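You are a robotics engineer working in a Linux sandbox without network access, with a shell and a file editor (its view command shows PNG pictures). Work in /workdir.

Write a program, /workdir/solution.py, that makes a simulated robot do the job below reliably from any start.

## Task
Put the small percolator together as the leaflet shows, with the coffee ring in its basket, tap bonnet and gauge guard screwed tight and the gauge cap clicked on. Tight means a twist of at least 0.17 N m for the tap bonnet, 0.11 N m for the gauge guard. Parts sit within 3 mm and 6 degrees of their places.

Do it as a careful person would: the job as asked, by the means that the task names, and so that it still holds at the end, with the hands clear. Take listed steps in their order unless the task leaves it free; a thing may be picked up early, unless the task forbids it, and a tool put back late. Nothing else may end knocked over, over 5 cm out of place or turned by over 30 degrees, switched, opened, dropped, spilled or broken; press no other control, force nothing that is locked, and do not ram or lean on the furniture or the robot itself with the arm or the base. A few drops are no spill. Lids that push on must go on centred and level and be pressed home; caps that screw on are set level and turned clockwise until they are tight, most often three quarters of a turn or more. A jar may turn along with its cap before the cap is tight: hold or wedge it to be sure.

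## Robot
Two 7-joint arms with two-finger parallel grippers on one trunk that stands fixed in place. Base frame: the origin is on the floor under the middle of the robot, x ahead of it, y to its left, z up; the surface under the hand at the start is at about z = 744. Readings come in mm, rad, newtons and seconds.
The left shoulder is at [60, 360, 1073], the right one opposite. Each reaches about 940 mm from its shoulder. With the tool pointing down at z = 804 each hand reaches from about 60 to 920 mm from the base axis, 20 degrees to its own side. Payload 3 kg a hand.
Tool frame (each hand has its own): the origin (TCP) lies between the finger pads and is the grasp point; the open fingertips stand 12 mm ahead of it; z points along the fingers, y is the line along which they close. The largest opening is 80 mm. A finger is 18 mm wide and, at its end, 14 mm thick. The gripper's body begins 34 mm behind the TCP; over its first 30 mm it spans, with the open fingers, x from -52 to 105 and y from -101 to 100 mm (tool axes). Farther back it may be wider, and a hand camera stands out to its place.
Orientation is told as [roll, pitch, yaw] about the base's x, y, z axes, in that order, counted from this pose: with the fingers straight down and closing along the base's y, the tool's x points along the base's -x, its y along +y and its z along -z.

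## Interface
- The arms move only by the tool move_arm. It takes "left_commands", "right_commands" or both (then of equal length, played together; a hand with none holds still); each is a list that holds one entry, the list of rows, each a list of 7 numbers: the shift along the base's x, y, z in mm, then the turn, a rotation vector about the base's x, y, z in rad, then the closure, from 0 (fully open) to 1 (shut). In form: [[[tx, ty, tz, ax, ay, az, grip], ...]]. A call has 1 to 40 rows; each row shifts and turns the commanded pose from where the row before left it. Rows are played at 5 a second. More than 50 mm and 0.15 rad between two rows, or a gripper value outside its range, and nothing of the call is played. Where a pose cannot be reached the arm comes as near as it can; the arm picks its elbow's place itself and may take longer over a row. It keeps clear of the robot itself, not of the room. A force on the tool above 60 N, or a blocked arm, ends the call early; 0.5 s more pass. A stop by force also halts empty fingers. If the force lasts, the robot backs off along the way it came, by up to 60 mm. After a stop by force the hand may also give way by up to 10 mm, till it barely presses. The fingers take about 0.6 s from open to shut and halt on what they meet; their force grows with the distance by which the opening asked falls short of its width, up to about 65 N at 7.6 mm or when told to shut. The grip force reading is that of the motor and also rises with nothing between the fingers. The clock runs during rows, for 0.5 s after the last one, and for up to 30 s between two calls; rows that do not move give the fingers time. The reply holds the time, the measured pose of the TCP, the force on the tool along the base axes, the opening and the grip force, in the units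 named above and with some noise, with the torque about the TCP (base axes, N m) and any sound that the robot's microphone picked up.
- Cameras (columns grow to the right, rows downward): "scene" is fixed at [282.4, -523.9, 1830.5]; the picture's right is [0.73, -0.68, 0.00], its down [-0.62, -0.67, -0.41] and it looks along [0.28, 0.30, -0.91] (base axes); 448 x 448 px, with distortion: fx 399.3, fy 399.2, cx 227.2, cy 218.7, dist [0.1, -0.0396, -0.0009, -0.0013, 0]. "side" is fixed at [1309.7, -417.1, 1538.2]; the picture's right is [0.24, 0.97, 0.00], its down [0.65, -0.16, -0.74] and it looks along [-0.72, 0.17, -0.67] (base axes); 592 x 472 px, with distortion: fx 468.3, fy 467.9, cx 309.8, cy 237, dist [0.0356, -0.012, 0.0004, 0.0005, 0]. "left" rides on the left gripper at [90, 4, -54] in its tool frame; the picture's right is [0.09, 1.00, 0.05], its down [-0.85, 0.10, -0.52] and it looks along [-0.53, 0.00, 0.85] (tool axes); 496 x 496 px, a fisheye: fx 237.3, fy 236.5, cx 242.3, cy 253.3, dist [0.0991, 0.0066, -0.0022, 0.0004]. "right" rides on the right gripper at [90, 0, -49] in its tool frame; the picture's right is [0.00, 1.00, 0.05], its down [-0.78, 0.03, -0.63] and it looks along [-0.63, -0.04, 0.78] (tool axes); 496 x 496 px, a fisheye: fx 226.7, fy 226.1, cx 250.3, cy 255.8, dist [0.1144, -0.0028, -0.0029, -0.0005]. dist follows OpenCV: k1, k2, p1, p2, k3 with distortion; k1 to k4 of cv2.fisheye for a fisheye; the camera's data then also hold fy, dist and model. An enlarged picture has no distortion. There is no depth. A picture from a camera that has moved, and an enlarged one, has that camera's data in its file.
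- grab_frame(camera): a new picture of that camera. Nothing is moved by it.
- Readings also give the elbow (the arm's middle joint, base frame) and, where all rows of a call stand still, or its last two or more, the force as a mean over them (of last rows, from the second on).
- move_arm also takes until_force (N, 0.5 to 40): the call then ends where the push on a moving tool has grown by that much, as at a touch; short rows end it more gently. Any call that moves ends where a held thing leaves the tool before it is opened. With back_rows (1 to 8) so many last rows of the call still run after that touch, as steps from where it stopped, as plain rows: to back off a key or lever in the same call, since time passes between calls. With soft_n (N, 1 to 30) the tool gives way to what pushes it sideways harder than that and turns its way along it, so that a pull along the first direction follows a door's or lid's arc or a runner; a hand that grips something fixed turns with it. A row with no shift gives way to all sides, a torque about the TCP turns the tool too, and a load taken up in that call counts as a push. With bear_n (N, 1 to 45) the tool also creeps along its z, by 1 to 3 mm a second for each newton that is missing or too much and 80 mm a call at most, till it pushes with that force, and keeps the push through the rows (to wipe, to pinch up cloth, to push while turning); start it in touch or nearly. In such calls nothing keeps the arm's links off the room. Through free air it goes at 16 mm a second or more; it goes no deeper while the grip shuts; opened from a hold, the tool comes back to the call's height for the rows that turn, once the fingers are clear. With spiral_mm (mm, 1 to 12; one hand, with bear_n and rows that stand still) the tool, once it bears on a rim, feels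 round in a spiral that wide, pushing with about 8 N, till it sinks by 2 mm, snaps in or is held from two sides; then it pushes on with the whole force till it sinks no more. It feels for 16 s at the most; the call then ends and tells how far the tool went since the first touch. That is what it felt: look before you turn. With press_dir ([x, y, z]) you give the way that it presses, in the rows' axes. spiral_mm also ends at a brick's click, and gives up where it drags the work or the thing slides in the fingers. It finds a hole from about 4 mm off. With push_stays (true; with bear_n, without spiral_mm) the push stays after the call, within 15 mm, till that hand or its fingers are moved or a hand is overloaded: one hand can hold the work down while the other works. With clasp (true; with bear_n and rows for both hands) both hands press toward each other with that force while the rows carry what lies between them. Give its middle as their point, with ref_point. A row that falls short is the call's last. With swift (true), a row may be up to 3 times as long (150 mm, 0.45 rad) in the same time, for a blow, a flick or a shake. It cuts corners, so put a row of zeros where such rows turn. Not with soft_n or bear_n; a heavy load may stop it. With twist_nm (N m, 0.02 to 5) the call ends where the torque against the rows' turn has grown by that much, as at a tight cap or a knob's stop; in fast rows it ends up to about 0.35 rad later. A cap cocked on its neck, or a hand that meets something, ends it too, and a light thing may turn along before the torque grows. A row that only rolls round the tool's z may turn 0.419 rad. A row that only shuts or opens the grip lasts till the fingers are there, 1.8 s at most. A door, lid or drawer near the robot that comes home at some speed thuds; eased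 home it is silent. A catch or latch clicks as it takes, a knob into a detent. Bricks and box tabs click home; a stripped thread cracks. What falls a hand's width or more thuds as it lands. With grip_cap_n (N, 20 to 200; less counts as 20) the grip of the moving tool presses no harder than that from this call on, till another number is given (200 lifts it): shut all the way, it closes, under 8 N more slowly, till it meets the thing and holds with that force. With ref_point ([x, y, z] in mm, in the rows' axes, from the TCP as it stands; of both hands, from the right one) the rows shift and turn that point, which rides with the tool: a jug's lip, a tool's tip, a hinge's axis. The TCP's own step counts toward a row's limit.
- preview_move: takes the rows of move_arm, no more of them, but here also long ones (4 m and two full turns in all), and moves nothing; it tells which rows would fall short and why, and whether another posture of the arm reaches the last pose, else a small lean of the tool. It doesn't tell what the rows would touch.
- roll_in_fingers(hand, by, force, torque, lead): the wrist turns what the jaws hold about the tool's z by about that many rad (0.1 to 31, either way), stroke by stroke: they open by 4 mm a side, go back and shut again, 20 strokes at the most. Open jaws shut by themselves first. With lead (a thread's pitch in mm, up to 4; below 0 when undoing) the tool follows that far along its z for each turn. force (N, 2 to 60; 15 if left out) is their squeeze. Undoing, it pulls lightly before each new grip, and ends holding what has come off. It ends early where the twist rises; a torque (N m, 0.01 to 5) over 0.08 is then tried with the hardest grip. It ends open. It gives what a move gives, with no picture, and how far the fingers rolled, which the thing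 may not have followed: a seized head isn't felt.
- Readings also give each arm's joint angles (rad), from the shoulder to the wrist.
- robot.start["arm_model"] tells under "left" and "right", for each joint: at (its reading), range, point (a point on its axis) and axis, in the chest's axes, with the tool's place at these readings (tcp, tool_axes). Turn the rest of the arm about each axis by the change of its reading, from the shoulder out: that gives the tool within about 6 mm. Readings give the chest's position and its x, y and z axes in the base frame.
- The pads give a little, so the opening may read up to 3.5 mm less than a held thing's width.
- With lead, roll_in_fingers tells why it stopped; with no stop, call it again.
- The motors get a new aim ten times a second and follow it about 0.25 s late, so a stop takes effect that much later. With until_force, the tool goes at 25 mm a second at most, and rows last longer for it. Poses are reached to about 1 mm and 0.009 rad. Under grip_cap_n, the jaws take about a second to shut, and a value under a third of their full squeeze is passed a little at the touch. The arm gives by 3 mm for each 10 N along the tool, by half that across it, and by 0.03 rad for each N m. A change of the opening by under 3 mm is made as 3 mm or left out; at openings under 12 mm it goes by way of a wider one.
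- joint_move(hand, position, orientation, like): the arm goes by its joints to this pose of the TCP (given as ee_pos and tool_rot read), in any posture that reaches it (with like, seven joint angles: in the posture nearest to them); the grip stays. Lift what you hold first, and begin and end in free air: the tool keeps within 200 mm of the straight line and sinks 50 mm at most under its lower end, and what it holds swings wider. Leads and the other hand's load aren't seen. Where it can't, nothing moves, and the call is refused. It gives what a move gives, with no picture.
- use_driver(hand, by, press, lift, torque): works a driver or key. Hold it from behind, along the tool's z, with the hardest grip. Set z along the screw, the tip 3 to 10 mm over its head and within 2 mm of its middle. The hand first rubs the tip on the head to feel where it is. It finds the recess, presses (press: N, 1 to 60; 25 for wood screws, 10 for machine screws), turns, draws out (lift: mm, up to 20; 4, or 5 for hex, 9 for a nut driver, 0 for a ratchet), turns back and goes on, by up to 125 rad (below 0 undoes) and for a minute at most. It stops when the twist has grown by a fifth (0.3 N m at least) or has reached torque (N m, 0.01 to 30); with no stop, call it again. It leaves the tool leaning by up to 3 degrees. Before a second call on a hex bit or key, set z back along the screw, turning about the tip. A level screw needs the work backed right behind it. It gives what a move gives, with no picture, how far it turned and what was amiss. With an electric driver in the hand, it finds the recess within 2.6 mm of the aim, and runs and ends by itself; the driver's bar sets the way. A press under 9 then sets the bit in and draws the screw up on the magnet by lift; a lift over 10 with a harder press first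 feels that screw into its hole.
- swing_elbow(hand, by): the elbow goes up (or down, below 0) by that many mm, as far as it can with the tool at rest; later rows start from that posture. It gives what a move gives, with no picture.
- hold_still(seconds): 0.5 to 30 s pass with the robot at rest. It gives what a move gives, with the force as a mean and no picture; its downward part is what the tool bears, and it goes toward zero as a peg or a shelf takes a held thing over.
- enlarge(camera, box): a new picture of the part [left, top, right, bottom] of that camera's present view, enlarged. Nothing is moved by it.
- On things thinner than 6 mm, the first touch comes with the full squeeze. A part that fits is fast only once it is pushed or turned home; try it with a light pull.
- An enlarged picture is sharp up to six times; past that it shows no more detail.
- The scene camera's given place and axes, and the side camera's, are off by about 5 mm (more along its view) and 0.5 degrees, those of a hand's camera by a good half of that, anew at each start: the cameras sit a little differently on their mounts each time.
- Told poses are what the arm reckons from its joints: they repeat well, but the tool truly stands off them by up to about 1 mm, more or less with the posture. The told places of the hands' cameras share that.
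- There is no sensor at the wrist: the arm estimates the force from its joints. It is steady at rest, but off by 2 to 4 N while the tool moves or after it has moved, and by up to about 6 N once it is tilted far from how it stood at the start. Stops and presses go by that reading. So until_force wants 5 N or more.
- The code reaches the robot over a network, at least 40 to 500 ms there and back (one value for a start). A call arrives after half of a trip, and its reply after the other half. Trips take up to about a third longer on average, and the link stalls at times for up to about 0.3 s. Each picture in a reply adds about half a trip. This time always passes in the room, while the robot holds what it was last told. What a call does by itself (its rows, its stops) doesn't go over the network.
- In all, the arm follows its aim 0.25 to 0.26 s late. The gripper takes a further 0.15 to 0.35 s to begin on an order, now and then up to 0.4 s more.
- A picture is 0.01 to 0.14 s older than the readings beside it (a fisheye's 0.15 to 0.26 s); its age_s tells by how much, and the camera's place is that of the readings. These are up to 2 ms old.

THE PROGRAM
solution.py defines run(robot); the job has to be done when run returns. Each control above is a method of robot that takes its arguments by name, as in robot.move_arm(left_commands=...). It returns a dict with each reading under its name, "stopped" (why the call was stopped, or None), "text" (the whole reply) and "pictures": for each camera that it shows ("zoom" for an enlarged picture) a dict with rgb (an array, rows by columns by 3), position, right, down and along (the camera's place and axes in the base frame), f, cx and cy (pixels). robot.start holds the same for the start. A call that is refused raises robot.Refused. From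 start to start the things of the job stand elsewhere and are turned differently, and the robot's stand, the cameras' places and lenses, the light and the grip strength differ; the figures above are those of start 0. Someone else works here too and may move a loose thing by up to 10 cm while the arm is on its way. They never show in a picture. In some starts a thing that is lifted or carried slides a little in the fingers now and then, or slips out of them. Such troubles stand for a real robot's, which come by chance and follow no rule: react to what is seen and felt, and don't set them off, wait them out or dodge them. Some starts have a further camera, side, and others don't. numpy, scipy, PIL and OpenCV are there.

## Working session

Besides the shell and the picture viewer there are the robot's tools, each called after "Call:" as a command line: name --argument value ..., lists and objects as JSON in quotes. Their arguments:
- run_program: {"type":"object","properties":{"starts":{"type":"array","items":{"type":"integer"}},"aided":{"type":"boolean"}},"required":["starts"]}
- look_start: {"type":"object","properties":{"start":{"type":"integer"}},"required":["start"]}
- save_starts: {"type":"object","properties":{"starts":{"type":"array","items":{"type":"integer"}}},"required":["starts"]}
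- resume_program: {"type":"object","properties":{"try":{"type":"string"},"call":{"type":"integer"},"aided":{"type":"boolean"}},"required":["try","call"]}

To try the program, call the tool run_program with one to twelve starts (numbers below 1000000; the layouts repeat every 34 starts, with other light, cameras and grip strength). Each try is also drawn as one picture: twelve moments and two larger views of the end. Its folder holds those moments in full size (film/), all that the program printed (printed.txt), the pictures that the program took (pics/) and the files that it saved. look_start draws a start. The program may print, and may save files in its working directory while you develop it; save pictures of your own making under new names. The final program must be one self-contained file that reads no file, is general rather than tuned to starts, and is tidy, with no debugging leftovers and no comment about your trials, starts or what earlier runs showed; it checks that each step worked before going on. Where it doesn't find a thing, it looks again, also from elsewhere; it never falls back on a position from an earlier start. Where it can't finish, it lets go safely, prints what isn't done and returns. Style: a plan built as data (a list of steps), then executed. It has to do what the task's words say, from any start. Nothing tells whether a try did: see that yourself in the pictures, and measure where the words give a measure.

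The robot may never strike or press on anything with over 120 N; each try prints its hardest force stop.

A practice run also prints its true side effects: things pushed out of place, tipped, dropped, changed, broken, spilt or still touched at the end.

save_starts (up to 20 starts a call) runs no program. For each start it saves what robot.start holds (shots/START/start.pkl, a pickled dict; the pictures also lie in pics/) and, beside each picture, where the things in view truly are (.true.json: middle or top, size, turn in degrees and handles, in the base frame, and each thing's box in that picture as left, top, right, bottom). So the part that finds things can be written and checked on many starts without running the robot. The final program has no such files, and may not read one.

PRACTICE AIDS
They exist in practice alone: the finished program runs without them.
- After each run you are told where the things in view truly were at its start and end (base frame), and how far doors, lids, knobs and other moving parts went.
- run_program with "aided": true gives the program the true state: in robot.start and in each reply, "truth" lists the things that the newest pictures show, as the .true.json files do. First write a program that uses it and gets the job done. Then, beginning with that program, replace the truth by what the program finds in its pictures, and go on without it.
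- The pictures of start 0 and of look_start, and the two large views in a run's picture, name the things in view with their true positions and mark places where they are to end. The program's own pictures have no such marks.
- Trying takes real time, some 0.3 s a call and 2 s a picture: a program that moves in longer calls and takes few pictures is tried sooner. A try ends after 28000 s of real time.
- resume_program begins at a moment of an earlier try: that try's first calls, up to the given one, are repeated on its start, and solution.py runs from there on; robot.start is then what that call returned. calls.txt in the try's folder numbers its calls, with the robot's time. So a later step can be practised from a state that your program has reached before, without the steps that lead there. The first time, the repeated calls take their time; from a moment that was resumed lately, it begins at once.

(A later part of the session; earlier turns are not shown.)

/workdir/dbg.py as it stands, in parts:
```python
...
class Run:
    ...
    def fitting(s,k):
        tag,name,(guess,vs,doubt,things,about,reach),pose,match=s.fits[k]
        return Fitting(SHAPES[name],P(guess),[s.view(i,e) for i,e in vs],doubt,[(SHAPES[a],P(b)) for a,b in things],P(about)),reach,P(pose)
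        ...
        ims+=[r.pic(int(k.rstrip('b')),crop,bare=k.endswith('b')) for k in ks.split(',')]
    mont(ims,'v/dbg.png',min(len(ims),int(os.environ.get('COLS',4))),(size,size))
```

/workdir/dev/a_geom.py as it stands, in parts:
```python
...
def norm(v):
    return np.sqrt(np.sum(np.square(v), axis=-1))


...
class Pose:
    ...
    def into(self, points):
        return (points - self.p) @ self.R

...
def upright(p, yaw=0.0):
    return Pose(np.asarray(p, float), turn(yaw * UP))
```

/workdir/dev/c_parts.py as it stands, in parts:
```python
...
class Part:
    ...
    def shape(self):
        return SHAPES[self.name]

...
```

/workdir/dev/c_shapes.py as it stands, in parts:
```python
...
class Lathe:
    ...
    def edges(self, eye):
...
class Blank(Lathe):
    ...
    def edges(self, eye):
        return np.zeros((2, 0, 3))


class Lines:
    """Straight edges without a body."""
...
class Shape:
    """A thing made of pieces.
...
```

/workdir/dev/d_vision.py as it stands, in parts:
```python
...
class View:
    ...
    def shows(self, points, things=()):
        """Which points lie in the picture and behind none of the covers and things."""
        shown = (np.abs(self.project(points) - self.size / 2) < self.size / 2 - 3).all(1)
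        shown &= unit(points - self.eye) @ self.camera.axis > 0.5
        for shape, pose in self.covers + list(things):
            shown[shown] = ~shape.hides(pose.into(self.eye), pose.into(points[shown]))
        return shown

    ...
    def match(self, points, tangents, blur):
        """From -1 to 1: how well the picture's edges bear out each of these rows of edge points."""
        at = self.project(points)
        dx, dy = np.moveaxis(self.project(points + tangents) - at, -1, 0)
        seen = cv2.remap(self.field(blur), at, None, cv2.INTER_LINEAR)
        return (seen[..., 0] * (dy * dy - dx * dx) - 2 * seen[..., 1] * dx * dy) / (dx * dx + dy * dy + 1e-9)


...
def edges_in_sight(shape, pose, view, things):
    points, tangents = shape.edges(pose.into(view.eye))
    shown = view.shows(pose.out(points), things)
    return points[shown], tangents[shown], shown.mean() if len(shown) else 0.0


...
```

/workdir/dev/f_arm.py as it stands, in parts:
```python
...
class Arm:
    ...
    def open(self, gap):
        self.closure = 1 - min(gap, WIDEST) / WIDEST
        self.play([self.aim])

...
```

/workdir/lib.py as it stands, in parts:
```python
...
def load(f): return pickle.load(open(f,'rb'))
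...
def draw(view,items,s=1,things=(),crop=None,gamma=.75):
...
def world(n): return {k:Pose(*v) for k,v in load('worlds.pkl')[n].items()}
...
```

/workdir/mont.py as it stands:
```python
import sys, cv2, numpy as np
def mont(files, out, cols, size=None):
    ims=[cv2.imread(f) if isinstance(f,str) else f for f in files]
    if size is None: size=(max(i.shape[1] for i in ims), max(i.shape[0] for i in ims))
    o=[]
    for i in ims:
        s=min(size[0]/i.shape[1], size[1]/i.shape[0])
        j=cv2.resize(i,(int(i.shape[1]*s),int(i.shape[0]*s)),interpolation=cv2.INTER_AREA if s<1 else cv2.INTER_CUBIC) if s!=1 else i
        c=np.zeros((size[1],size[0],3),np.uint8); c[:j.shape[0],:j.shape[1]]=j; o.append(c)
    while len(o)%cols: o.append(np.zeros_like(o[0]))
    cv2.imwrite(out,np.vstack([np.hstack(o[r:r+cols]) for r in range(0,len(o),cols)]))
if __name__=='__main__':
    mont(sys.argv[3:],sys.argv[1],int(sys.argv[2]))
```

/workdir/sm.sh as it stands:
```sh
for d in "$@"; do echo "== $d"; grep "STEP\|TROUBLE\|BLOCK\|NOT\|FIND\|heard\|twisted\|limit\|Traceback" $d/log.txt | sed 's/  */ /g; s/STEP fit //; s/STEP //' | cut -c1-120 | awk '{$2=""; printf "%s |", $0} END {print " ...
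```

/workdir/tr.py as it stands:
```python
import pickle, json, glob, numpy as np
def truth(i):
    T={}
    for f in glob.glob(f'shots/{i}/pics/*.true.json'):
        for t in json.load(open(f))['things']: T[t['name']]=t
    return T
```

Call:
resume_program --try "023_start49" --call 118 --aided true

```text
start 49: the program ran to its end; ended at 500 s after 170 calls; force stops 0; side effects: none; picture: runs/030_start49/film.png
truly, at the start (base frame, mm): pump stem middle [752.0, 236.0, 817.0], turned 164.0 degrees; stem spring middle [683.0, 225.0, 750.0], turned -146.0 degrees; coffee basket middle [732.0, 366.0, 767.0], turned 178.0 degrees; coffee filter ring middle [663.0, -207.0, 751.0], turned 148.0 degrees; spreader plate middle [600.0, 266.0, 750.0], turned 76.0 degrees; percolator lid middle [768.0, -322.0, 766.0], turned 48.0 degrees; tap seat cup middle [634.0, 409.0, 761.0], turned 164.0 degrees; tap spring middle [605.0, 395.0, 749.0], turned -158.0 degrees; sight tube middle [759.0, -167.0, 806.0], turned 27.0 degrees; tap bonnet middle [549.0, 403.0, 760.0], turned -51.0 degrees; gauge guard middle [829.0, -160.0, 805.0], turned -38.0 degrees; gauge cap middle [622.0, -292.0, 754.0], turned -16.0 degrees; basket tray middle [664.0, 323.0, 744.0], turned -91.0 degrees; small percolator middle [760.0, 21.0, 851.0], turned -76.0 degrees; lid tray middle [739.0, -269.0, 750.0], turned -84.0 degrees
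truly, at the end (base frame, mm): pump stem middle [787.0, 29.0, 875.0], turned 165.0 degrees; coffee basket middle [787.0, 28.0, 912.0], turned 177.0 degrees; coffee filter ring middle [663.0, -208.0, 751.0], turned 142.0 degrees; spreader plate middle [600.0, 266.0, 750.0], turned 76.0 degrees; percolator lid middle [768.0, -323.0, 766.0], turned 48.0 degrees; tap seat cup middle [634.0, 409.0, 761.0], turned 164.0 degrees; tap spring middle [605.0, 395.0, 749.0], turned -158.0 degrees; sight tube middle [759.0, -167.0, 806.0], turned 27.0 degrees; tap bonnet middle [549.0, 403.0, 760.0], turned -50.0 degrees; gauge guard middle [829.0, -160.0, 805.0], turned -38.0 degrees; gauge cap middle [622.0, -292.0, 754.0], turned -16.0 degrees; lid tray middle [739.0, -269.0, 750.0], turned -84.0 degrees; small percolator middle [760.0, 21.0, 851.0], turned -76.0 degrees
8 0 44 25 | -15 g32.7/24 t0 [  0   1 -55] 0 | -13 g33.1/25 t0 [  1   1 -55] 0 | 10 g34.0/22 t0 [  0   0 -55] 0 | -7 g33.8/24 t0 [  1   0 -55] 0
6 0 44 25 | -15 g31.3/23 t0 [  0   0 -55] 0 | -13 g31.5/22 t0 [  1   0 -55] 0 | 11 g32.2/24 t0 [  0   0 -55] 0 | -7 g32.7/24 t0 [  0   1 -55] 0
10 0 44 25 | -15 g33.8/22 t0 [  2   2 -55] 0 | -14 g33.8/22 t0 [  2   2 -55] 0 | 11 g34.3/22 t0 [ -1   1 -55] 1 | -7 g34.7/22 t0 [  1   2 -54] 0
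8 -8 44 25 | 14 g32.9/24 t0 [  1   0 -55] 0 | -13 g33.4/24 t0 [  0   1 -55] 0 | 10 g32.9/24 t0 [  0   0 -54] 0 | -6 g34.5/22 t0 [  2   1 -55] 0
8 -15 44 25 | 14 g32.9/25 t0 [  0   0 -55] 0 | -13 g32.9/24 t0 [  2   1 -55] -1 | 10 g32.0/24 t0 [  1   2 -54] 0 | -7 g34.3/22 t0 [  1   0 -56] 0
9 15 44 25 | -15 g33.4/24 t0 [ -1   1 -55] 1 | -13 g32.9/23 t0 [ -2   0 -54] 1 | 10 g34.0/22 t0 [ -1   2 -55] 2 | -7 g33.4/24 t0 [ -1   2 -54] 0
11 -22 44 25 | 14 g33.4/24 t0 [  1   0 -54] 0 | -14 g33.6/23 t0 [  1   0 -55] 0 | 10 g34.0/21 t0 [ -1   1 -55] 0 | -8 g34.5/24 t0 [  0   0 -55] 0
```

```bash
cd /workdir && cat t7.py t28.py; cat dev/d_vision.py | sed -n 1,216p
```

```text
from lib import *
from types import SimpleNamespace as NS
for n in map(int,sys.argv[1:]):
    S=load(f'shots/{n}/start.pkl'); W=world(n); z=W[POT].p[2]
    sc=Scene(z); sc.poses=W
    H={h:NS(chain=Chain(S,h),aim=toolpose(S,h),side=h,offset=lambda s:99) for h in('left','right')}
    P=Planner(list(H.values()),sc); t0=time.time(); o=[]
    for s in PARTS.values():
        txt=s.name.split()[-1][:4]+' '
        if s.seat is not AXIS or os.environ.get('ALL'):
          try:
            for k in range(3):
                m=P.move(s); then=m.put.pose@m.take.pose.inverse()@W[s.name]
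                txt+='%s%d%s/%.1f'%(m.hand.side[0]+("~%d~"%np.degrees(m.take.roll) if m.take.roll else ""),round(np.degrees(m.take.tilt)),'>%d'%np.degrees(m.put.tilt) if W[s.name].lean>.3 else '',m.take.cost+m.put.cost)
                if m.direct:
                    if then.p[2]-z-s.rest>3: txt+='/%d'%(then.p[2]-z-s.rest)
                    break
                W[s.name]=then; txt+=' RELAY '
          except Trouble: txt+='NONE'
        if s.push and s.seat is TAP:
            b=NS(chain=m.hand.chain,aim=m.put.pose,joints=m.hand.chain.posture(m.put.p[None],m.put.angles[None])[0]); h=[x for x in H.values() if x is not m.hand][0]
            be=0.85*np.sign(h.chain.shoulder[1]); h.stance=Stance(vec(*(h.chain.shoulder+400*level(be))[:2],z+HIGH),be)
            w=P.brace(h,b); txt+=' {%s}'%('NOBRACE' if not w else '%.1f z%d top%d'%(w[-1].cost,w[-1].p[2]-z,max(x.p[2] for x in w)-z))
        W[s.name]=sc.seat(s,s.home); sc.seated.append(s.name)
        if s.thread:
            h,st,a=P.sweep(s); txt+=' [%s%d %d]'%(h.side[0],np.degrees(st.tilt),np.degrees(a)+.5)
        o.append(txt)
        if s.name==os.environ.get("UPTO"): break
    print(n,*o,'%.0fs'%(time.time()-t0),flush=True)
from lib import *
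from types import SimpleNamespace as NS
for n in map(int,sys.argv[1:]):
    S=load(f'shots/{n}/start.pkl'); W=world(n); z=W[POT].p[2]
    sc=Scene(z); sc.poses=W
    H={h:NS(chain=Chain(S,h),aim=toolpose(S,h),side=h,offset=lambda s:99) for h in('left','right')}
    P=Planner(list(H.values()),sc); o=[]
    for s in list(PARTS.values())[:8]:
        if 'spring' in s.name:
            m=P.move(s); pose=W[s.name]
            pad=m.take.pose.out(PAD*UP); tip=m.take.pose.out(12*UP)
            o.append('%s %s tilt %d roll %d cost %.1f off %.1f overlap %.1f'%(s.name[:4],'D' if m.direct else 'R',np.degrees(m.take.tilt),np.degrees(m.take.roll),m.take.cost,norm((pad-pose.p)[:2]),pose.p[2]+s.shape.height-tip[2]))
        W[s.name]=sc.seat(s,s.home); sc.seated.append(s.name)
    print(n,' | '.join(x for x in o if float(x.split()[-1])<8.6 or float(x.split()[-3])>1 or ' R ' in x),flush=True)
# ---------------------------------------------------------------- vision

RANDOM = np.random.default_rng(0)
FAINT, SEEN, SURE = 0.3, 0.48, 0.6  # grades of how well a picture bears out a shape


class View:
    """A picture with its camera; `covers` are the (shape, pose) pairs that block its sight."""

    def __init__(self, picture, mount=ORIGIN, covers=()):
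        axes = np.c_[picture["right"], picture["down"], picture["along"]]
        self.camera = Pose(np.array(picture["position"], float), Rotation.from_matrix(axes).as_matrix()) @ mount
        self.eye, self.rgb, self.covers = self.camera.p, picture["rgb"], list(covers)
        self.focal, self.centre = vec(picture["f"], picture.get("fy", picture["f"])), vec(picture["cx"], picture["cy"])
        self.fisheye, self.dist = picture.get("model") == "fisheye", picture.get("dist")
        self.size, self.fields, self.tool = np.array(self.rgb.shape[1::-1]), {}, None

    def project(self, points):
        x, y, z = np.moveaxis(self.camera.into(points).astype(np.float32), -1, 0)
        if self.fisheye:
            r = np.hypot(x, y) + 1e-6
            angle = np.arctan2(r, z).clip(0, 1.4)
            scale = angle * np.polyval(np.float32([*self.dist[::-1], 1]), angle * angle) / r
        else:
            scale = 1 / z.clip(1)
            if self.dist is not None:
                square = ((x * x + y * y) * scale * scale).clip(0, 1)
                scale *= 1 + square * (float(self.dist[0]) + square * float(self.dist[1]))
        return np.stack([x * scale, y * scale], -1) * np.float32(self.focal) + np.float32(self.centre)

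    def shows(self, points, things=()):
        """Which points lie in the picture and behind none of the covers and things."""
        shown = (np.abs(self.project(points) - self.size / 2) < self.size / 2 - 3).all(1)
        shown &= unit(points - self.eye) @ self.camera.axis > 0.5
        for shape, pose in self.covers + list(things):
            shown[shown] = ~shape.hides(pose.into(self.eye), pose.into(points[shown]))
        return shown

    def scale(self, point):
        """Pixels to the mm at this point."""
        return self.focal[0] / max(norm(point - self.eye), 30)

    @cached_property
    def colours(self):
        """For each colour a map, from 0 to 1, of where it shows."""
        r, g, b = np.log(np.moveaxis(self.rgb, 2, 0) + np.float32(8))
        yellow, bright = (r + g) / 2 - b, self.rgb.max(2) / np.float32(np.percentile(self.rgb.max(2), 80) + 1)
        margins = {"blue": [b - r - 0.15], "warm": [r - b - 0.12], "red": [r - g - 0.34],
                   "gold": [yellow - 0.28, 0.55 - r + g], "black": [0.55 - bright, yellow + 0.25],
                   "grey": [0.25 - np.abs(yellow - 0.03), bright - 0.35]}
        return {colour: (0.5 + 5 * np.min(margin, 0)).clip(0, 1) for colour, margin in margins.items()}

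    def colour(self, colour, points):
        return cv2.remap(self.colours[colour], self.project(points), None, cv2.INTER_LINEAR)

    @cached_property
    def contours(self):
        """At each edge pixel, the edge's direction as a doubled angle, weighted by its strength."""
        image = cv2.GaussianBlur(np.sqrt(self.rgb.astype(np.float32) + 6), (0, 0), 0.9)
        dx, dy = cv2.Scharr(image, -1, 1, 0), cv2.Scharr(image, -1, 0, 1)
        doubled = np.sum((dx + 1j * dy) ** 2, 2)
        slope = np.sqrt(doubled)
        slope /= max(np.percentile(np.abs(slope[self.rgb.max(2) > 12]), 30), 0.5)
        edges = cv2.Canny(np.int16(30 * slope.real), np.int16(30 * slope.imag), 70, 130, L2gradient=True) > 0
        crisp = cv2.morphologyEx(np.abs(slope), cv2.MORPH_TOPHAT, np.ones((7, 7))) / 4.5
        doubled *= edges * crisp ** 3 / (1 + crisp ** 3) / (np.abs(doubled) + 1e-6)
        return np.dstack([doubled.real, doubled.imag]).astype(np.float32)

    def field(self, blur):
        grade = round(2 * np.log2(np.clip(blur, 1, 20)))
        if grade not in self.fields:
            blur = 2 ** (grade / 2)
            spread = cv2.GaussianBlur(self.contours, (0, 0), blur) * np.float32(2.6 * blur)
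            self.fields[grade] = spread / np.maximum(np.hypot(spread[..., :1], spread[..., 1:]), 1)
        return self.fields[grade]

    def match(self, points, tangents, blur):
        """From -1 to 1: how well the picture's edges bear out each of these rows of edge points."""
        at = self.project(points)
        dx, dy = np.moveaxis(self.project(points + tangents) - at, -1, 0)
        seen = cv2.remap(self.field(blur), at, None, cv2.INTER_LINEAR)
        return (seen[..., 0] * (dy * dy - dx * dx) - 2 * seen[..., 1] * dx * dy) / (dx * dx + dy * dy + 1e-9)


@dataclass(frozen=True)
class Fit:
    pose: Pose
    match: float  # the share of the edges in sight that the pictures bear out
    sight: float  # the share of the edges that are in sight
    count: int = 0       # their number
    colour: float = 1.0  # less than 1 if the shape's colours do not show

    def likeness(self, weight):
        """The match, with this weight given to the colours."""
        return self.match * (1 - weight * (1 - self.colour))


def best_of(fits, weight=0.0):
    return max(fits, key=lambda fit: fit.likeness(weight), default=Fit(ORIGIN, 0.0, 0.0))


def edges_in_sight(shape, pose, view, things):
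    points, tangents = shape.edges(pose.into(view.eye))
    shown = view.shows(pose.out(points), things)
    return points[shown], tangents[shown], shown.mean() if len(shown) else 0.0


class Fitting:
    """Seeks the pose near a guess at which a shape's edges lie on those of the views.

    `doubt` tells how far it may shift along and turn about each axis of the frame `about`.
    A change holds these six amounts as multiples of the doubt."""

    def __init__(self, shape, guess, views, doubt, things=(), about=None):
        self.shape, self.views, self.things, self.doubt = shape, views, things, np.array(doubt, float)
        self.about = about or Pose(guess.out(shape.middle))
        self.within = self.about.inverse() @ guess

    def pose(self, change):
        change = change * self.doubt
        pose = self.about @ Pose(change[:3], turn(change[3:])) @ self.within
        return Pose(pose.p, turn(rotvec(pose.R)))

    def gather(self, change):
        """Takes the edges in sight, and how far a change moves each of them across the picture."""
        pose, self.edges, self.sight, self.count, effects = self.pose(change), [], 0.0, 0, []
        for view in self.views:
            points, tangents, share = edges_in_sight(self.shape, pose, view, self.things)
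            if len(points) > 8:
                every, self.sight, self.count = ceil(len(points) / 200), max(self.sight, share), self.count + len(points)
                points, tangents = points[::every], tangents[::every]
                across = unit(np.cross(tangents, points - pose.into(view.eye)))
                self.edges.append((view, points, tangents, across, view.scale(pose.out(points).mean(0))))
                across = across @ pose.R.T @ self.about.R
                effects.append(np.c_[across, np.cross(self.about.into(pose.out(points)), across)] * self.doubt)
        self.effect = np.concatenate(effects) if effects else None
        return bool(effects)

    def matches(self, changes, blur):
        changes = changes * self.doubt
        R = self.about.R @ turn(changes[:, 3:])
        p, R = self.about.out(changes[:, :3]) + R @ self.within.p, (R @ self.within.R).transpose(0, 2, 1)
        return np.concatenate([view.match(p[:, None] + points @ R, tangents @ R, blur * scale)
                               for view, points, tangents, _, scale in self.edges], 1)

    def polish(self, change):
        """Draws each edge to the nearest one in its picture."""
        pose, steps, weights, misses = self.pose(change), span(-3, 3, 0.5)[:, None], [], []
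        for view, points, tangents, across, scale in self.edges:
            width = max(self.shape.rough, 1 / scale)
            seen = view.match(pose.out(points + width * steps[..., None] * across), tangents @ pose.R.T, width * scale / 2)
            seen = seen.clip(1e-3) ** 2 * np.exp(-steps ** 2 / 4)
            weights.append(0.15 * np.sqrt(seen.max(0)) / width ** 2)
            misses.append(width * np.sum(seen * steps, 0) / seen.sum(0))
        pull, hold = self.effect.T * np.concatenate(weights), 2 / (2 + change ** 2)
        return change + np.linalg.solve(pull @ self.effect + np.diag(hold), pull @ np.concatenate(misses) - hold * change)

    def coloured(self, pose):
        shares = [1.0]
        for colour, points in self.shape.spots:
            points, seen = pose.out(points), []
            for view in self.views:
                shown = view.shows(points + 13 * unit(view.eye - points), [*self.things, (self.shape, pose)])
                seen += list(view.colour(colour, points[None])[0][shown])
            shares += [np.mean(seen) / 0.5] if len(seen) > 2 else []
        return min(shares)

    def solve(self, reach):
        """`reach` is how far off the edges may be; a random search narrows down from there."""
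        best = np.zeros((1, 6))
        for stage, radius in enumerate(np.geomspace(reach, 0.4, 3 + ceil(2.2 * np.log(reach / 0.4)))):
            if stage % 3 == 0 and not self.gather(best[0]):
                return Fit(self.pose(best[0]), 0.0, 0.0)
            firmness = self.effect.T @ self.effect * 4 / len(self.effect) / radius ** 2 + np.eye(6) * reach / radius
            jumps = RANDOM.multivariate_normal(np.zeros(6), np.linalg.inv(firmness), 90 if stage else 300)
            parents = np.r_[best, np.zeros((1, 6))]
            changes = np.r_[parents, np.resize(parents, jumps.shape) + jumps]
            match = self.matches(changes, max(self.shape.rough, 0.35 * radius)).mean(1)
            best = changes[np.argsort(0.012 * np.log1p(changes ** 2).sum(1) - match)[:7]]
        change = best[0]
        for _ in range(5):
            change = self.polish(change)
        match = float(self.matches(change[None], self.shape.rough).mean())
        return Fit(self.pose(change), match, self.sight, self.count, self.coloured(self.pose(change)))


def scan(shape, places, rests, views, blur, count):
    """The best few of all the poses made of one of the places and one of the rests."""
    total = np.zeros((len(rests), len(places)))
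    for view in views:
        known = {}
        for row, rest in zip(total, rests):
            middles = places + rest.out(shape.middle)
            eyes = (view.eye - middles) @ rest.R
            keys = np.rint(np.c_[5 * unit(eyes), 2 * np.log(norm(eyes))]) @ (1, 16, 256, 4096)
            for key in np.unique(keys):
                group = np.flatnonzero(keys == key)[:30000]
                if key not in known:
                    points, tangents = shape.edges(shape.middle + eyes[group].mean(0))
                    some = np.linspace(0, len(points) - 1, 48).astype(int)
                    known[key] = points[some], tangents[some]
                points, tangents = known[key]
                row[group] += view.match(places[group, None] + rest.out(points), tangents @ rest.R.T,
                                         blur * view.scale(middles[group[0]])).mean(1)
                for colour, spots in shape.spots:
                    row[group] += view.colour(colour, places[group, None] + rest.out(spots)).mean(1).clip(0, 0.6)
    found = []
    for _ in range(min(count, total.size)):
        i, j = np.unravel_index(total.argmax(), total.shape)
        found.append(rests[i].shifted(places[j]))
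        for row, rest in zip(total, rests):
            if np.trace(rest.R.T @ rests[i].R) > 2.4:
                row[norm(places - places[j]) < max(4 * blur, 0.4 * shape.radius)] = -9
    return found
```

```bash
cd /workdir && sh sm.sh runs/023_start59 runs/023_start41 runs/023_start39 runs/023_start44; awk '/STEP fit gauge guard/{f=1} f' runs/023_start59/log.txt | grep -v "refine\|suspect\|examine" | sed 's/  */ /g' | cut -c1-130 | head -42
```

```text
== runs/023_start59
0  survey |27  pump stem |49  stem spring |94  basket |123  coffee ring |147  spreader plate |176  lid |204  seat cup |229  twisted [-15. 15.] to 72.99 F [ 0.8 -0.7 6.4] gap 3.7 |233  tap spring |287  bonnet |313  screw bonnet 0.17 |417  gauge guard |432  TROUBLE the pot is not where it was |454  TROUBLE the pot is not where it was |476  TROUBLE the pot is not where it was |498  TROUBLE the pot is not where it was |520  TROUBLE the pot is not where it was |542  TROUBLE the pot is not where it was |564  TROUBLE the pot is not where it was |587  TROUBLE the pot is not where it was |609  TROUBLE the pot is not where it was |638  screw gauge guard 0.11 |720  sight tube |740  gauge cap |756  TROUBLE the pot is not where it was |779  TROUBLE the pot is not where it was |802  TROUBLE the pot is not where it was |825  TROUBLE the pot is not where it was |848  TROUBLE the pot is not where it was |871  TROUBLE the pot is not where it was |894  TROUBLE the pot is not where it was |917  TROUBLE the pot is not where it was |940  TROUBLE the pot is not where it was |963  TROUBLE the pot is not where it was |
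== runs/023_start41
0  survey |29  pump stem |54  stem spring |111  basket |137  coffee ring |153  TROUBLE the pot is not where it was |188  NOT SEATED |188  TROUBLE neither hand can bring the coffee ring to its place |188  TROUBLE neither hand can bring the coffee ring to its place |188  TROUBLE neither hand can bring the coffee ring to its place |188  TROUBLE neither hand can bring the coffee ring to its place |188  TROUBLE neither hand can bring the coffee ring to its place |188  TROUBLE neither hand can bring the coffee ring to its place |188  TROUBLE neither hand can bring the coffee ring to its place |188  TROUBLE neither hand can bring the coffee ring to its place |
== runs/023_start39
0  survey |63  FIND pump stem [625.1 151.87 730.44] 300 |70  pump stem |94  stem spring |107  TROUBLE the stem spring is not between the fingers |108  FIND stem spring [501.8 268.6 756.4] 180.0 |137  TROUBLE neither hand can bring the stem spring to its place |137  TROUBLE neither hand can bring the stem spring to its place |137  TROUBLE neither hand can bring the stem spring to its place |137  TROUBLE neither hand can bring the stem spring to its place |137  TROUBLE neither hand can bring the stem spring to its place |137  TROUBLE neither hand can bring the stem spring to its place |137  TROUBLE neither hand can bring the stem spring to its place |137  TROUBLE neither hand can bring the stem spring to its place |137  TROUBLE neither hand can bring the stem spring to its place |
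== runs/023_start44
0  survey |42  FIND seat cup [683.78 124.61 748.63] 300 |45  pump stem |70  stem spring |78  FIND tap spring [694.32 39.12 752.27] 120.0 |104  basket |126  TROUBLE the basket cannot reach its place as it lies in the fingers |162  coffee ring |188  NOT SEATED |188  TROUBLE neither hand can bring the coffee ring to its place |188  TROUBLE neither hand can bring the coffee ring to its place |188  TROUBLE neither hand can bring the coffee ring to its place |188  TROUBLE neither hand can bring the coffee ring to its place |188  TROUBLE neither hand can bring the coffee ring to its place |188  TROUBLE neither hand can bring the coffee ring to its place |188  TROUBLE neither hand can bring the coffee ring to its place |188  TROUBLE neither hand can bring the coffee ring to its place |188  TROUBLE neither hand can bring the coffee ring to its place |
 417 694 STEP fit gauge guard
 417 694 plan right direct [-45. 0. -8.] [-45. -0. -8.] 3.55
 418 697 travel right [ 779.27 -487.44 894.22] [-45. 0. -8.]
 422 703 plan right direct [-45. 0. -8.] [-45. 0. -8.] 0.52
 424 706 at gauge guard m 0.76 s 0.90 d [ 0.3 0. -0.6] lean 0.0 err [-0.3 -0.4 0.1] #213
 425 709 shut gap 21.1 miss [-0.4 -0.2 -1.18]
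 426 709 held gauge guard m 0.79 s 0.87 d [-0.3 0. 0.1] lean 0.1 err [-0.6 -0.1 0.1] #214
 427 711 travel right [ 791.81 -387.36 992.19] [-45. 0. -8.]
 430 715 held gauge guard m 0.83 s 0.86 d [-0. 0.1 0.1] lean 0.2 err [-0.7 0.3 0.3] #215
 432 715 pot percolator m 0.00 s 0.00 d [ 0. 0. -0.5] lean 0.0 err [ 0.5 -1.2 -0.1] #216
 432 715 pot percolator m 0.00 s 0.00 d [ 0. 0. -0.5] lean 0.0 err [ 0.5 -1.2 -0.1] #217
 432 715 pot percolator m 0.00 s 0.00 d [ 0. 0. -0.5] lean 0.0 err [ 0.5 -1.2 -0.1] #218
 432 715 TROUBLE the pot is not where it was
 433 718 travel right [ 632.33 -644.52 901.84] [-30. -0. -8.]
 435 721 held gauge guard m 0.85 s 1.00 d [-0. 0.1 0. ] lean 0.1 err [-0.6 -0.2 0.7] #219
 435 721 travel right [ 632.31 -644.53 886.83] [-30. -0. -8.]
 437 723 held gauge guard m 0.84 s 1.00 d [ 0. 0. -0.] lean 0.1 err [-0.4 -0.2 0.2] #220
 440 729 plan right direct [-30. 0. -8.] [-45. 0. -8.] 0.59
 441 731 travel right [ 631.99 -644.57 895.19] [-30. 0. -8.]
 444 731 plan right direct [-30. 0. -8.] [-45. 0. -8.] 0.44
 446 735 at gauge guard m 0.88 s 1.00 d [ 0.2 0. -0.3] lean 0.1 err [-0.4 0.4 0.4] #223
 447 738 shut gap 21.4 miss [0.46 0. 0.38]
 448 738 held gauge guard m 0.85 s 1.00 d [-0.1 0.1 -0.1] lean 0.1 err [-0.3 0.3 0.3] #224
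 449 739 travel right [ 791.32 -387.03 990.37] [-45. -0. -8.]
 452 744 held gauge guard m 0.84 s 0.86 d [ 0. -0. -0.] lean 0.2 err [-0.6 -0.3 0.3] #225
 454 744 pot percolator m 0.00 s 0.00 d [ 0. 0. -0.5] lean 0.0 err [ 0.5 -1.2 -0.1] #226
 454 744 pot percolator m 0.00 s 0.00 d [ 0. 0. -0.5] lean 0.0 err [ 0.5 -1.2 -0.1] #227
 454 744 pot percolator m 0.00 s 0.00 d [ 0. 0. -0.5] lean 0.0 err [ 0.5 -1.2 -0.1] #228
 454 744 TROUBLE the pot is not where it was
 455 747 travel right [ 632.41 -644.58 900.15] [-30. 0. -8.]
 457 750 held gauge guard m 0.85 s 1.00 d [ 0. 0. -0.] lean 0.4 err [-0.1 -0.3 1.1] #229
 457 750 travel right [ 632.32 -644.56 885.2 ] [-30. 0. -8.]
 459 752 held gauge guard m 0.85 s 1.00 d [ 0. -0. -0.] lean 0.4 err [-0.8 0.3 0.3] #230
 460 755 > move_arm stopped in row 10 (right hand): the force on the tool changed by as much as was asked; the commanded pose now 
 462 758 plan right direct [-30. 0. -8.] [-45. -0. -8.] 0.56
 463 759 travel right [ 633. -644.63 895.62] [-30. 0. -8.]
 466 760 plan right direct [-30. 0. -8.] [-45. -0. -8.] 0.43
 468 764 at gauge guard m 0.80 s 1.00 d [ 0.2 0. -0.5] lean 0.1 err [-0.6 0.4 0.2] #233
 469 766 shut gap 21.1 miss [ 0.04 0.27 -0.73]
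 470 766 held gauge guard m 0.83 s 1.00 d [-0.2 0.1 0.1] lean 0.1 err [-0.8 0.4 -0. ] #234
 471 768 travel right [ 791.8 -387.48 991.57] [-45. -0. -8.]
 474 773 held gauge guard m 0.81 s 0.88 d [-0. 0.2 0.1] lean 0.3 err [-0.2 -0.3 0.8] #235
```

```bash
cd /workdir && export OMP_NUM_THREADS=1 OPENBLAS_NUM_THREADS=1; cat lib.py | head -70; cat > t29.py <<'E'
from dbg import *
r=Run('023_start59'); F,reach,p=r.fitting(216)
ims=[draw(v,[(F.shape,p)],1,F.things,None).copy() for v in F.views]
for v in F.views:
    pts,_=F.shape.edges(p.into(v.eye)); w=p.out(pts)
    print(len(pts), v.shows(w).sum(), [(k,v.shows(w,[(a,b)]).sum()) for a,b in F.things for k in SHAPES if SHAPES[k] is a])
mont(ims,'v/dbg.png',2,(450,450))
E
python3 t29.py
```

```text
import pickle,glob,time,sys,json,os
from mont import mont
from tr import truth
for f in os.environ.get('PARTS','a_geom b_kin c_shapes c_things c_parts d_vision d_hand e_plan g_scene h_planner').split():
    exec(compile(open(f'dev/{f}.py').read(),f'dev/{f}.py','exec'))
class _D:
    def __getattr__(s,n): return lambda *a,**k: None
D=_D()
np.set_printoptions(suppress=True,precision=2,linewidth=200)
def load(f): return pickle.load(open(f,'rb'))
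TRUE = {"pump stem": "pump stem", "stem spring": "stem spring", "basket": "coffee basket", "coffee ring": "coffee filter ring",
        "spreader plate": "spreader plate", "lid": "percolator lid", "seat cup": "tap seat cup", "tap spring": "tap spring",
        "bonnet": "tap bonnet", "gauge guard": "gauge guard", "sight tube": "sight tube", "gauge cap": "gauge cap"}
def world_of(T):
    if isinstance(T,list): T={t['name']:t for t in T}
    W = {}
    for n, m in TRUE.items():
        if m in T:
            t = T[m]
            R = turn(rad(t["yaw"]) * UP) @ turn(vec(0, rad(t["tilt"]), 0))
            W[n] = Pose(vec(*t["centre"]) - R[:, 2] * t["size"][2] / 2, R)
    if "small percolator" in T:
        t = T["small percolator"]; a = rad(t["yaw"])
        W["percolator"] = upright((t["centre"][0] - 28.5 * sin(a), t["centre"][1] + 28.5 * cos(a), t["foot_top_z"][0]), a - pi / 2)
    for n in ("basket tray", "lid tray"):
        if n in T:
            W[n] = upright((*T[n]["centre"][:2], T[n]["foot_top_z"][0]), rad(T[n]["yaw"]+90))
    if "percolator leaflet" in T:
        t = T["percolator leaflet"]; a = rad(t["yaw"] + 90)
        W["leaflet"] = upright(vec(*t["centre"][:2], t["foot_top_z"][0]) - 96 * level(a), a)
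    return W
def draw(view,items,s=1,things=(),crop=None,gamma=.75):
    im=cv2.resize((255*(view.rgb[:,:,::-1]/255.)**gamma).astype(np.uint8),None,fx=s,fy=s,interpolation=cv2.INTER_CUBIC); U=[]
    for shape,pose in items:
        p,t,_=edges_in_sight(shape,pose,view,things)
        if not len(p): continue
        m=view.match(pose.out(p)[None],(t@pose.R.T)[None],.3*view.scale(pose.p))[0]
        for u,k in zip(view.project(pose.out(p)),m):
            cv2.circle(im,tuple(int(v) for v in np.rint(((u+.5)*s-.5)*8)),int(6*max(1,s*.7)),(0,255,0) if k>.35 else (255,0,255),-1,cv2.LINE_AA,3); U.append(u*s)
    if crop and U:
        U=np.array(U); c=(U.min(0)+U.max(0))/2; h=(U.max(0)-U.min(0)).max()/2+crop*s; a=np.maximum(c-h,0).astype(int); b=(c+h).astype(int); im=im[a[1]:b[1],a[0]:b[0]]
    return im
def cont(view):
    return cv2.cvtColor((255*norm(view.contours)).astype(np.uint8),cv2.COLOR_GRAY2BGR)
def toolpose(st,h): return Pose(np.array(st[h+'_ee_pos'],float),Rotation.from_euler('xyz',st[h+'_tool_rot']).as_matrix()@TOOL_DOWN)
def survey(i):
    D=load(f'runs/010_start{i}/survey.pkl'); V={}
    for h in ('left','right'):
        m,q=find_mount([View(D[f'{h}_fin{s}'][0]) for s in (1,-1)],toolpose(D[h+'_0'][1],h),80.)
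        for k,(c,st) in D.items():
            if k.startswith(h): V[k]=View(c,m,[(hand_shape(80.),toolpose(st,h))])
        V[h]=(m,q)
    return V
SURVEYS=[0,1,4,9,12,13,14,16,21,27,29,31]
def closeups():
    out=[]
    for i in (8,28,6,14):
        D=load(f'runs/015_start{i}/views.pkl'); M={}
        for h in ('left','right'):
            M[h],q=find_mount([View(D[f'{h}_fin{s}'][0]) for s in (1,-1)],toolpose(D[h+'_0'][1],h),80.)
        for k,(c,st,T,h) in D.items():
            if k.endswith(':z'):
                cov=[(hand_shape(80.),toolpose(st,h))]; f=D.get(k[:-1]+'f')
                out.append((i,k.split(':')[1],View(c,M[h],cov),f and View(f[0],M[h],cov),world_of(T)))
    return out
def others(W,*n): return [(SHAPES[k],p) for k,p in W.items() if k not in n]
def spinfit(shape,pose,V,doubt,th,reach):
    d=list(doubt); 
    if shape.spins>1 and pose.lean<.5: d[5]=.5
    return max((Fitting(shape,pose@upright((0,0,0),k*2*pi/shape.spins),V,d,th).solve(reach) for k in range(shape.spins)),key=lambda f:f.match)
746 609 [('basket tray', np.int64(609)), ('lid tray', np.int64(609)), ('leaflet', np.int64(609)), ('sight tube', np.int64(609)), ('gauge cap', np.int64(609)), ('pump stem', np.int64(579)), ('stem spring', np.int64(601)), ('basket', np.int64(398)), ('coffee ring', np.int64(459)), ('spreader plate', np.int64(392)), ('lid', np.int64(181)), ('seat cup', np.int64(609)), ('tap spring', np.int64(604)), ('bonnet', np.int64(417))]
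746 24 [('basket tray', np.int64(24)), ('lid tray', np.int64(24)), ('leaflet', np.int64(24)), ('sight tube', np.int64(24)), ('gauge cap', np.int64(24)), ('pump stem', np.int64(24)), ('stem spring', np.int64(24)), ('basket', np.int64(22)), ('coffee ring', np.int64(24)), ('spreader plate', np.int64(19)), ('lid', np.int64(0)), ('seat cup', np.int64(24)), ('tap spring', np.int64(24)), ('bonnet', np.int64(24))]
```

View /workdir/v/dbg.png

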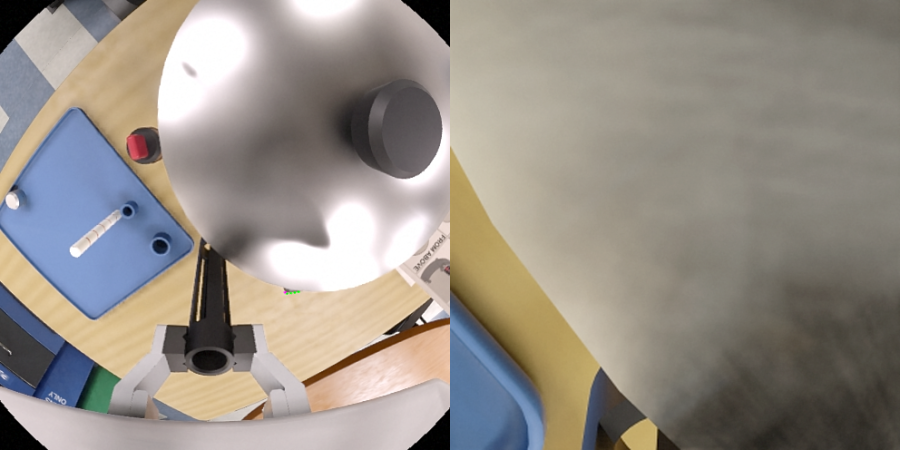

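```bash
cd /workdir && export OMP_NUM_THREADS=1 OPENBLAS_NUM_THREADS=1; ls runs/023_start44; cat > t30.py <<'E'
import pickle,glob,numpy as np,sys
for d in sorted(sum([glob.glob(f'runs/{a}*') for a in sys.argv[1:]],[])):
    try: V,F=pickle.load(open(d+'/debug.pkl','rb'))
    except Exception as e: continue
    last={}; out=[]
    for i in sorted(V):
        tr=V[i][4] or []; tool=V[i][3][0]
        for t in tr:
            n=t['name']; c=np.array(t['centre'])
            if n in last and np.linalg.norm((c-last[n])[:2])>15 and abs(c[2]-last[n][2])<8 and t['foot_top_z'][0]<765: out.append('%d %s %d'%(i,n,np.linalg.norm(c-last[n])))
            last[n]=c
    print(d,out[:4])
E
python3 t30.py 016 017 018 019 020 023
```

```text
calls.txt
debug.pkl
film
film.png
log.txt
pics
printed.txt
solution.py
runs/016_start13 []
runs/016_start2 []
runs/016_start20 []
runs/016_start8 []
runs/017_start37 []
runs/017_start42 []
runs/017_start47 []
runs/017_start54 []
runs/018_start42 []
runs/018_start47 []
runs/019_start37 []
runs/019_start42 []
runs/019_start47 ['254 small percolator 23']
runs/019_start54 []
runs/020_start37 []
runs/020_start43 []
runs/020_start49 []
runs/020_start54 []
runs/023_start38 []
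runs/023_start39 ['110 stem spring 25', '110 tap bonnet 15']
runs/023_start41 ['156 pump spring 315']
runs/023_start43 []
runs/023_start44 []
runs/023_start46 []
runs/023_start49 []
runs/023_start59 ['132 pump collar 471', '161 pump collar 471']
```

```bash
cd /workdir && export OMP_NUM_THREADS=1 OPENBLAS_NUM_THREADS=1; cat > t30.py <<'E'
import pickle,glob,numpy as np,sys,json
for d in sorted(sum([glob.glob(f'runs/{a}*') for a in sys.argv[1:]],[])):
    try: V,F=pickle.load(open(d+'/debug.pkl','rb'))
    except Exception as e: continue
    last={}; out=[]; names=set()
    for i in sorted(V):
        tr=V[i][4] or []; tool=V[i][3][0]
        for t in tr:
            n=t['name']; c=np.array(t['centre']); names.add(n)
            if n in last and np.linalg.norm((c-last[n])[:2])>5 and abs(c[2]-last[n][2])<15 and t['foot_top_z'][0]<775: out.append('%d %s %d'%(i,n,np.linalg.norm(c-last[n])))
            last[n]=c
    print(d,len(V),out[:4],len(names))
print(names)
E
python3 t30.py 016 017 020 023; grep -n "FIND\|suspect" runs/023_start44/log.txt | head -20 | cut -c1-140;
```

```text
runs/016_start13 374 [] 20
runs/016_start2 169 [] 16
runs/016_start20 51 [] 16
runs/016_start8 135 [] 16
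runs/017_start37 139 [] 16
runs/017_start42 239 [] 16
runs/017_start47 312 [] 18
runs/017_start54 128 [] 16
runs/020_start37 220 [] 16
runs/020_start43 279 ['107 small percolator 7', '112 small percolator 9'] 17
runs/020_start49 118 [] 16
runs/020_start54 204 [] 16
runs/023_start38 86 [] 17
runs/023_start39 110 ['110 stem spring 25', '110 coffee basket 5', '110 tap bonnet 15', '110 basket tray 6'] 16
runs/023_start41 111 ['156 pump spring 315'] 19
runs/023_start43 96 [] 17
runs/023_start44 110 [] 16
runs/023_start46 261 [] 16
runs/023_start49 106 [] 16
runs/023_start59 412 ['132 pump collar 471', '161 pump collar 471'] 18
{'tap seat cup', 'small percolator', 'pump stem', 'basket tray', 'percolator lid', 'percolator leaflet', 'ketchup pump tray', 'coffee basket', 'pump collar', 'coffee filter ring', 'sight tube', 'gauge guard', 'gauge cap', 'stem spring', 'spreader plate', 'tap bonnet', 'lid tray', 'tap spring'}
36:  42   36 FIND seat cup [683.78 124.61 748.63] 300
44:  49   55     suspect bonnet m 0.37 s 1.00 d [ 1.  -3.1 -0.7] lean 103.8 err [ 0.1 -4.3  0.2] #31
46:  50   55     suspect stem spring m 0.34 s 1.00 d [ 1.5 -3.8 -0.2] lean 0.0 err [ 0.3 -4.2  0.1] #33
72:  75   89     suspect stem spring m 0.55 s 1.00 d [-1.5  3.7 -0.1] lean 0.0 err [-0.8  0.1  0. ] #47
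74:  76   89     suspect tap spring m -0.01 s 0.91 d [ 0.4  0.8 -0.1] lean 0.0 err [-1.3 -0.1  0.2] #49
76:  78   89 FIND tap spring [694.32  39.12 752.27] 120.0
84:  85  104     suspect basket m 0.67 s 0.80 d [ 3.9 -1.6 -3.1] lean 0.0 err [ 3.2 -2.5 -2.8] #54
109: 110  150     suspect bonnet m 0.43 s 1.00 d [-0.6  2.8  0.2] lean 103.3 err [-0.8  0.8 -1.6] #68
130: 141  199     suspect tap spring m 0.41 s 1.00 d [-1.5 -5.2 -0.2] lean 0.0 err [-2.3 -5.1  0.2] #79
```

```bash
cd /workdir && export OMP_NUM_THREADS=1 OPENBLAS_NUM_THREADS=1; cp -r dev dev_old3; cat > t31.py <<'E'
from lib import *
for n in range(34):
    W=world(n); T=W['basket tray']; o=[]
    for s,gone in (('stem spring',1),('tap spring',7)):
        q=np.sort(134-np.abs(T.into(W[s].p)[:2]))
        near=sorted((round(norm((W[k].out(SHAPES[k].cloud)-W[s].p)[:,:2]).min()),k.split()[-1][:4]) for k in list(PARTS)[gone:] if k!=s)
        o.append('%s rim %d %d %s'%(s[:4],*q,' '.join('%s %d'%(k,d) for d,k in near if d<45)))
    print(n,' | '.join(o))
E
python3 t31.py; sed -n 1,172p dev/c_shapes.py | grep -n "class\|def \|cloud"
```

```text
0 stem rim 70 83 bask 38 | tap  rim -49 30 
1 stem rim 33 103 plat 36 | tap  rim -25 84 
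2 stem rim 48 114 plat 24 spri 41 | tap  rim 93 97 
3 stem rim -21 88 bask 19 | tap  rim 15 106 
4 stem rim 49 105 plat 20 | tap  rim -28 117 
5 stem rim 7 22 bonn 20 | tap  rim 10 110 
6 stem rim -40 49  | tap  rim -16 46 
7 stem rim -22 112 bask 30 | tap  rim -18 50 
8 stem rim 54 96 plat 43 | tap  rim 68 69 bonn 39
9 stem rim 22 99 plat 32 | tap  rim 34 86 
10 stem rim 9 81  | tap  rim 55 97 
11 stem rim 24 95  | tap  rim 67 80 bonn 37
12 stem rim 58 95 plat 44 | tap  rim 9 45 bonn 44
13 stem rim 27 96 plat 33 | tap  rim -36 128 
14 stem rim 10 41  | tap  rim -22 26 
15 stem rim 36 113 plat 25 | tap  rim 63 72 bonn 36
16 stem rim 69 86 plat 31 bonn 33 spri 35 bask 41 | tap  rim 29 72 bonn 22
17 stem rim 52 88 plat 42 | tap  rim 6 38 
18 stem rim 69 77 bask 37 | tap  rim -38 130 
19 stem rim 21 78  | tap  rim 69 70 bonn 37
20 stem rim 47 107 plat 36 | tap  rim -22 -5 
21 stem rim 92 96 bask 24 plat 37 | tap  rim -18 78 bonn 30
22 stem rim 18 116 bask 40 | tap  rim -29 104 
23 stem rim 7 30 bonn 40 | tap  rim -33 88 
24 stem rim 32 116 plat 22 spri 38 | tap  rim 73 95 
25 stem rim -40 8  | tap  rim 37 54 bonn 38
26 stem rim 23 122 plat 23 | tap  rim -36 39 
27 stem rim 38 100 plat 25 | tap  rim 96 96 
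28 stem rim 77 87 plat 44 | tap  rim -25 78 
29 stem rim 11 100  | tap  rim 24 93 
30 stem rim 52 102 plat 25 spri 27 | tap  rim 81 85 
31 stem rim 18 21 bonn 32 | tap  rim 92 105 
32 stem rim 56 81 cup 38 bask 44 | tap  rim 6 24 bonn 29
33 stem rim 71 97 plat 33 | tap  rim -18 97 
2:# A piece tells its surface (cloud), the edges that show from an eye, as points and
8:def along(a, b, step):
14:def spun(profile, angle):
18:class Lathe:
21:    def __init__(self, profile, at=ORIGIN):
36:    def cloud(self):
40:    def edges(self, eye):
51:    def cuts(self, eye, sights):
63:class Blank(Lathe):
66:    def edges(self, eye):
70:class Lines:
73:    def __init__(self, ends, step, at=ORIGIN):
79:    def cloud(self):
82:    def edges(self, eye):
85:    def cuts(self, eye, sights):
89:class Block:
92:    def __init__(self, low, high, at=ORIGIN, sharp=""):
100:    def cloud(self):
103:    def edges(self, eye):
106:    def cuts(self, eye, sights):
111:class Coil:
114:    def __init__(self, radius, height, wire):
121:    def cloud(self):
124:    def edges(self, eye):
128:    def cuts(self, eye, sights):
134:class Shape:
142:    def __init__(self, *pieces, spots=(), lying=(), yaws=(0.0,), spins=1, rough=0.25):
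145:        self.cloud = np.concatenate([piece.at.out(piece.cloud()) for piece in pieces])
146:        self.middle = (self.cloud.min(0) + self.cloud.max(0)) / 2
147:        self.size = norm(self.cloud - self.middle).max()
148:        self.radius, self.height = norm(self.cloud[:, :2]).max(), self.cloud[:, 2].max()
150:    def squeezed(self, share):
156:    def hides(self, eye, points):
165:    def edges(self, eye):
```

```bash
cd /workdir && export OMP_NUM_THREADS=1 OPENBLAS_NUM_THREADS=1; sed -n 63,110p dev/c_shapes.py; sed -n 134,172p dev/c_shapes.py; cat > t32.py <<'E'
from dbg import *
zs,xs=np.arange(7,15.1,1),np.arange(135,143.1,1); tot=np.zeros((len(zs),len(xs))); N=0
for d in ('023_start44','023_start46','023_start39','023_start49'):
    r=Run(d)
    for k,f in enumerate(r.fits):
        if f[0]=='refine' and f[1] in TRAYS:
            F,_,p=r.fitting(k); v=F.views[0]
            if f[1] not in v.truth: continue
            T=v.truth[f[1]]; N+=1
            for i,z in enumerate(zs):
                for j,x in enumerate(xs):
                    sh=Shape(*[Lines([((x,-118,z),(x,118,z))],5,upright(AXIS,s)) for s in np.arange(4)*pi/2])
                    P_,t,_=edges_in_sight(sh,T,v,[])
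                    if len(P_): tot[i,j]+=v.match(T.out(P_)[None],(t@T.R.T)[None],1).mean()
print(N,xs); print(np.c_[zs,tot/N])
E
python3 t32.py
```

```text
class Blank(Lathe):
    """A turned piece whose edges are too faint to look for."""

    def edges(self, eye):
        return np.zeros((2, 0, 3))


class Lines:
    """Straight edges without a body."""

    def __init__(self, ends, step, at=ORIGIN):
        self.at, ends = at, np.array(ends, float)
        runs = [along(a, b, step) for a, b in ends]
        self.points = np.concatenate(runs)
        self.tangents = np.repeat(unit(ends[:, 1] - ends[:, 0]), [len(run) for run in runs], 0)

    def cloud(self):
        return self.points

    def edges(self, eye):
        return self.points, self.tangents

    def cuts(self, eye, sights):
        return np.zeros(len(sights), bool)


class Block:
    """A box; only its edges along the given axes are looked for."""

    def __init__(self, low, high, at=ORIGIN, sharp=""):
        self.at, self.low, self.high = at, vec(*low), vec(*high)
        corners = lattice(*zip(self.low - 0.03, self.high + 0.03))
        ends = [(a, b) for a in corners for b in corners if (a != b).sum() == 1 and (a <= b).all()]
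        lines = Lines(ends, 0.4 * np.sqrt(norm(self.high - self.low)))
        keep = lines.tangents @ [axis in sharp for axis in "xyz"] > 0.5
        self.points, self.tangents = lines.points[keep], lines.tangents[keep]

    def cloud(self):
        return box_points(self.low, self.high, 3)

    def edges(self, eye):
        return self.points, self.tangents

    def cuts(self, eye, sights):
        a, b = (self.low - eye) / (sights + 1e-12), (self.high - eye) / (sights + 1e-12)
        return np.minimum(a, b).max(1).clip(0) < np.maximum(a, b).min(1).clip(None, 1)


class Shape:
    """A thing made of pieces.

    spots: pairs of a colour and points that show it;
    lying: the (lean, roll) in degrees at which it can rest besides upright;
    yaws: the headings at which it is sought upright; spins: how many turns about z a fit tries;
    rough: how far its true edges may lie off these."""

    def __init__(self, *pieces, spots=(), lying=(), yaws=(0.0,), spins=1, rough=0.25):
        self.pieces, self.spots, self.lying = pieces, spots, lying
        self.yaws, self.spins, self.rough, self.scale = yaws, spins, rough, vec(1, 1, 1)
        self.cloud = np.concatenate([piece.at.out(piece.cloud()) for piece in pieces])
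        self.middle = (self.cloud.min(0) + self.cloud.max(0)) / 2
        self.size = norm(self.cloud - self.middle).max()
        self.radius, self.height = norm(self.cloud[:, :2]).max(), self.cloud[:, 2].max()

    def squeezed(self, share):
        """The shape pressed together along its y."""
        shape = copy(self)
        shape.scale = vec(1, share, 1)
        return shape

    def hides(self, eye, points):
        eye, points = eye / self.scale, points / self.scale
        sights, hidden = points - eye, np.zeros(len(points), bool)
        nearest = (sights @ (self.middle - eye) / norm(sights) ** 2).clip(0, 1)
        near = norm(eye + nearest[:, None] * sights - self.middle) < self.size
        for piece in self.pieces if near.any() else ():
            hidden[near] |= piece.cuts(piece.at.into(eye), sights[near] @ piece.at.R)
        return hidden

    def edges(self, eye):
        found = [(piece.at, *piece.edges(piece.at.into(eye / self.scale))) for piece in self.pieces]
        points = np.concatenate([at.out(points) for at, points, _ in found]) * self.scale
        tangents = np.concatenate([tangents @ at.R.T for at, _, tangents in found]) * self.scale
        shown = ~self.hides(eye, points)
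        return points[shown], tangents[shown]


57 [135. 136. 137. 138. 139. 140. 141. 142. 143.]
[[ 7.    0.41  0.43  0.4   0.44  0.5   0.53  0.55  0.51  0.41]
 [ 8.    0.4   0.41  0.4   0.48  0.55  0.58  0.57  0.49  0.36]
 [ 9.    0.39  0.41  0.45  0.54  0.59  0.6   0.54  0.42  0.28]
 [10.    0.4   0.44  0.5   0.58  0.59  0.56  0.46  0.32  0.2 ]
 [11.    0.43  0.48  0.52  0.58  0.55  0.47  0.36  0.23  0.15]
 [12.    0.46  0.5   0.52  0.53  0.46  0.36  0.27  0.18  0.12]
 [13.    0.47  0.48  0.47  0.44  0.37  0.29  0.21  0.15  0.11]
 [14.    0.45  0.44  0.41  0.36  0.3   0.24  0.18  0.13  0.1 ]
 [15.    0.42  0.39  0.35  0.3   0.25  0.21  0.15  0.11  0.1 ]]
```

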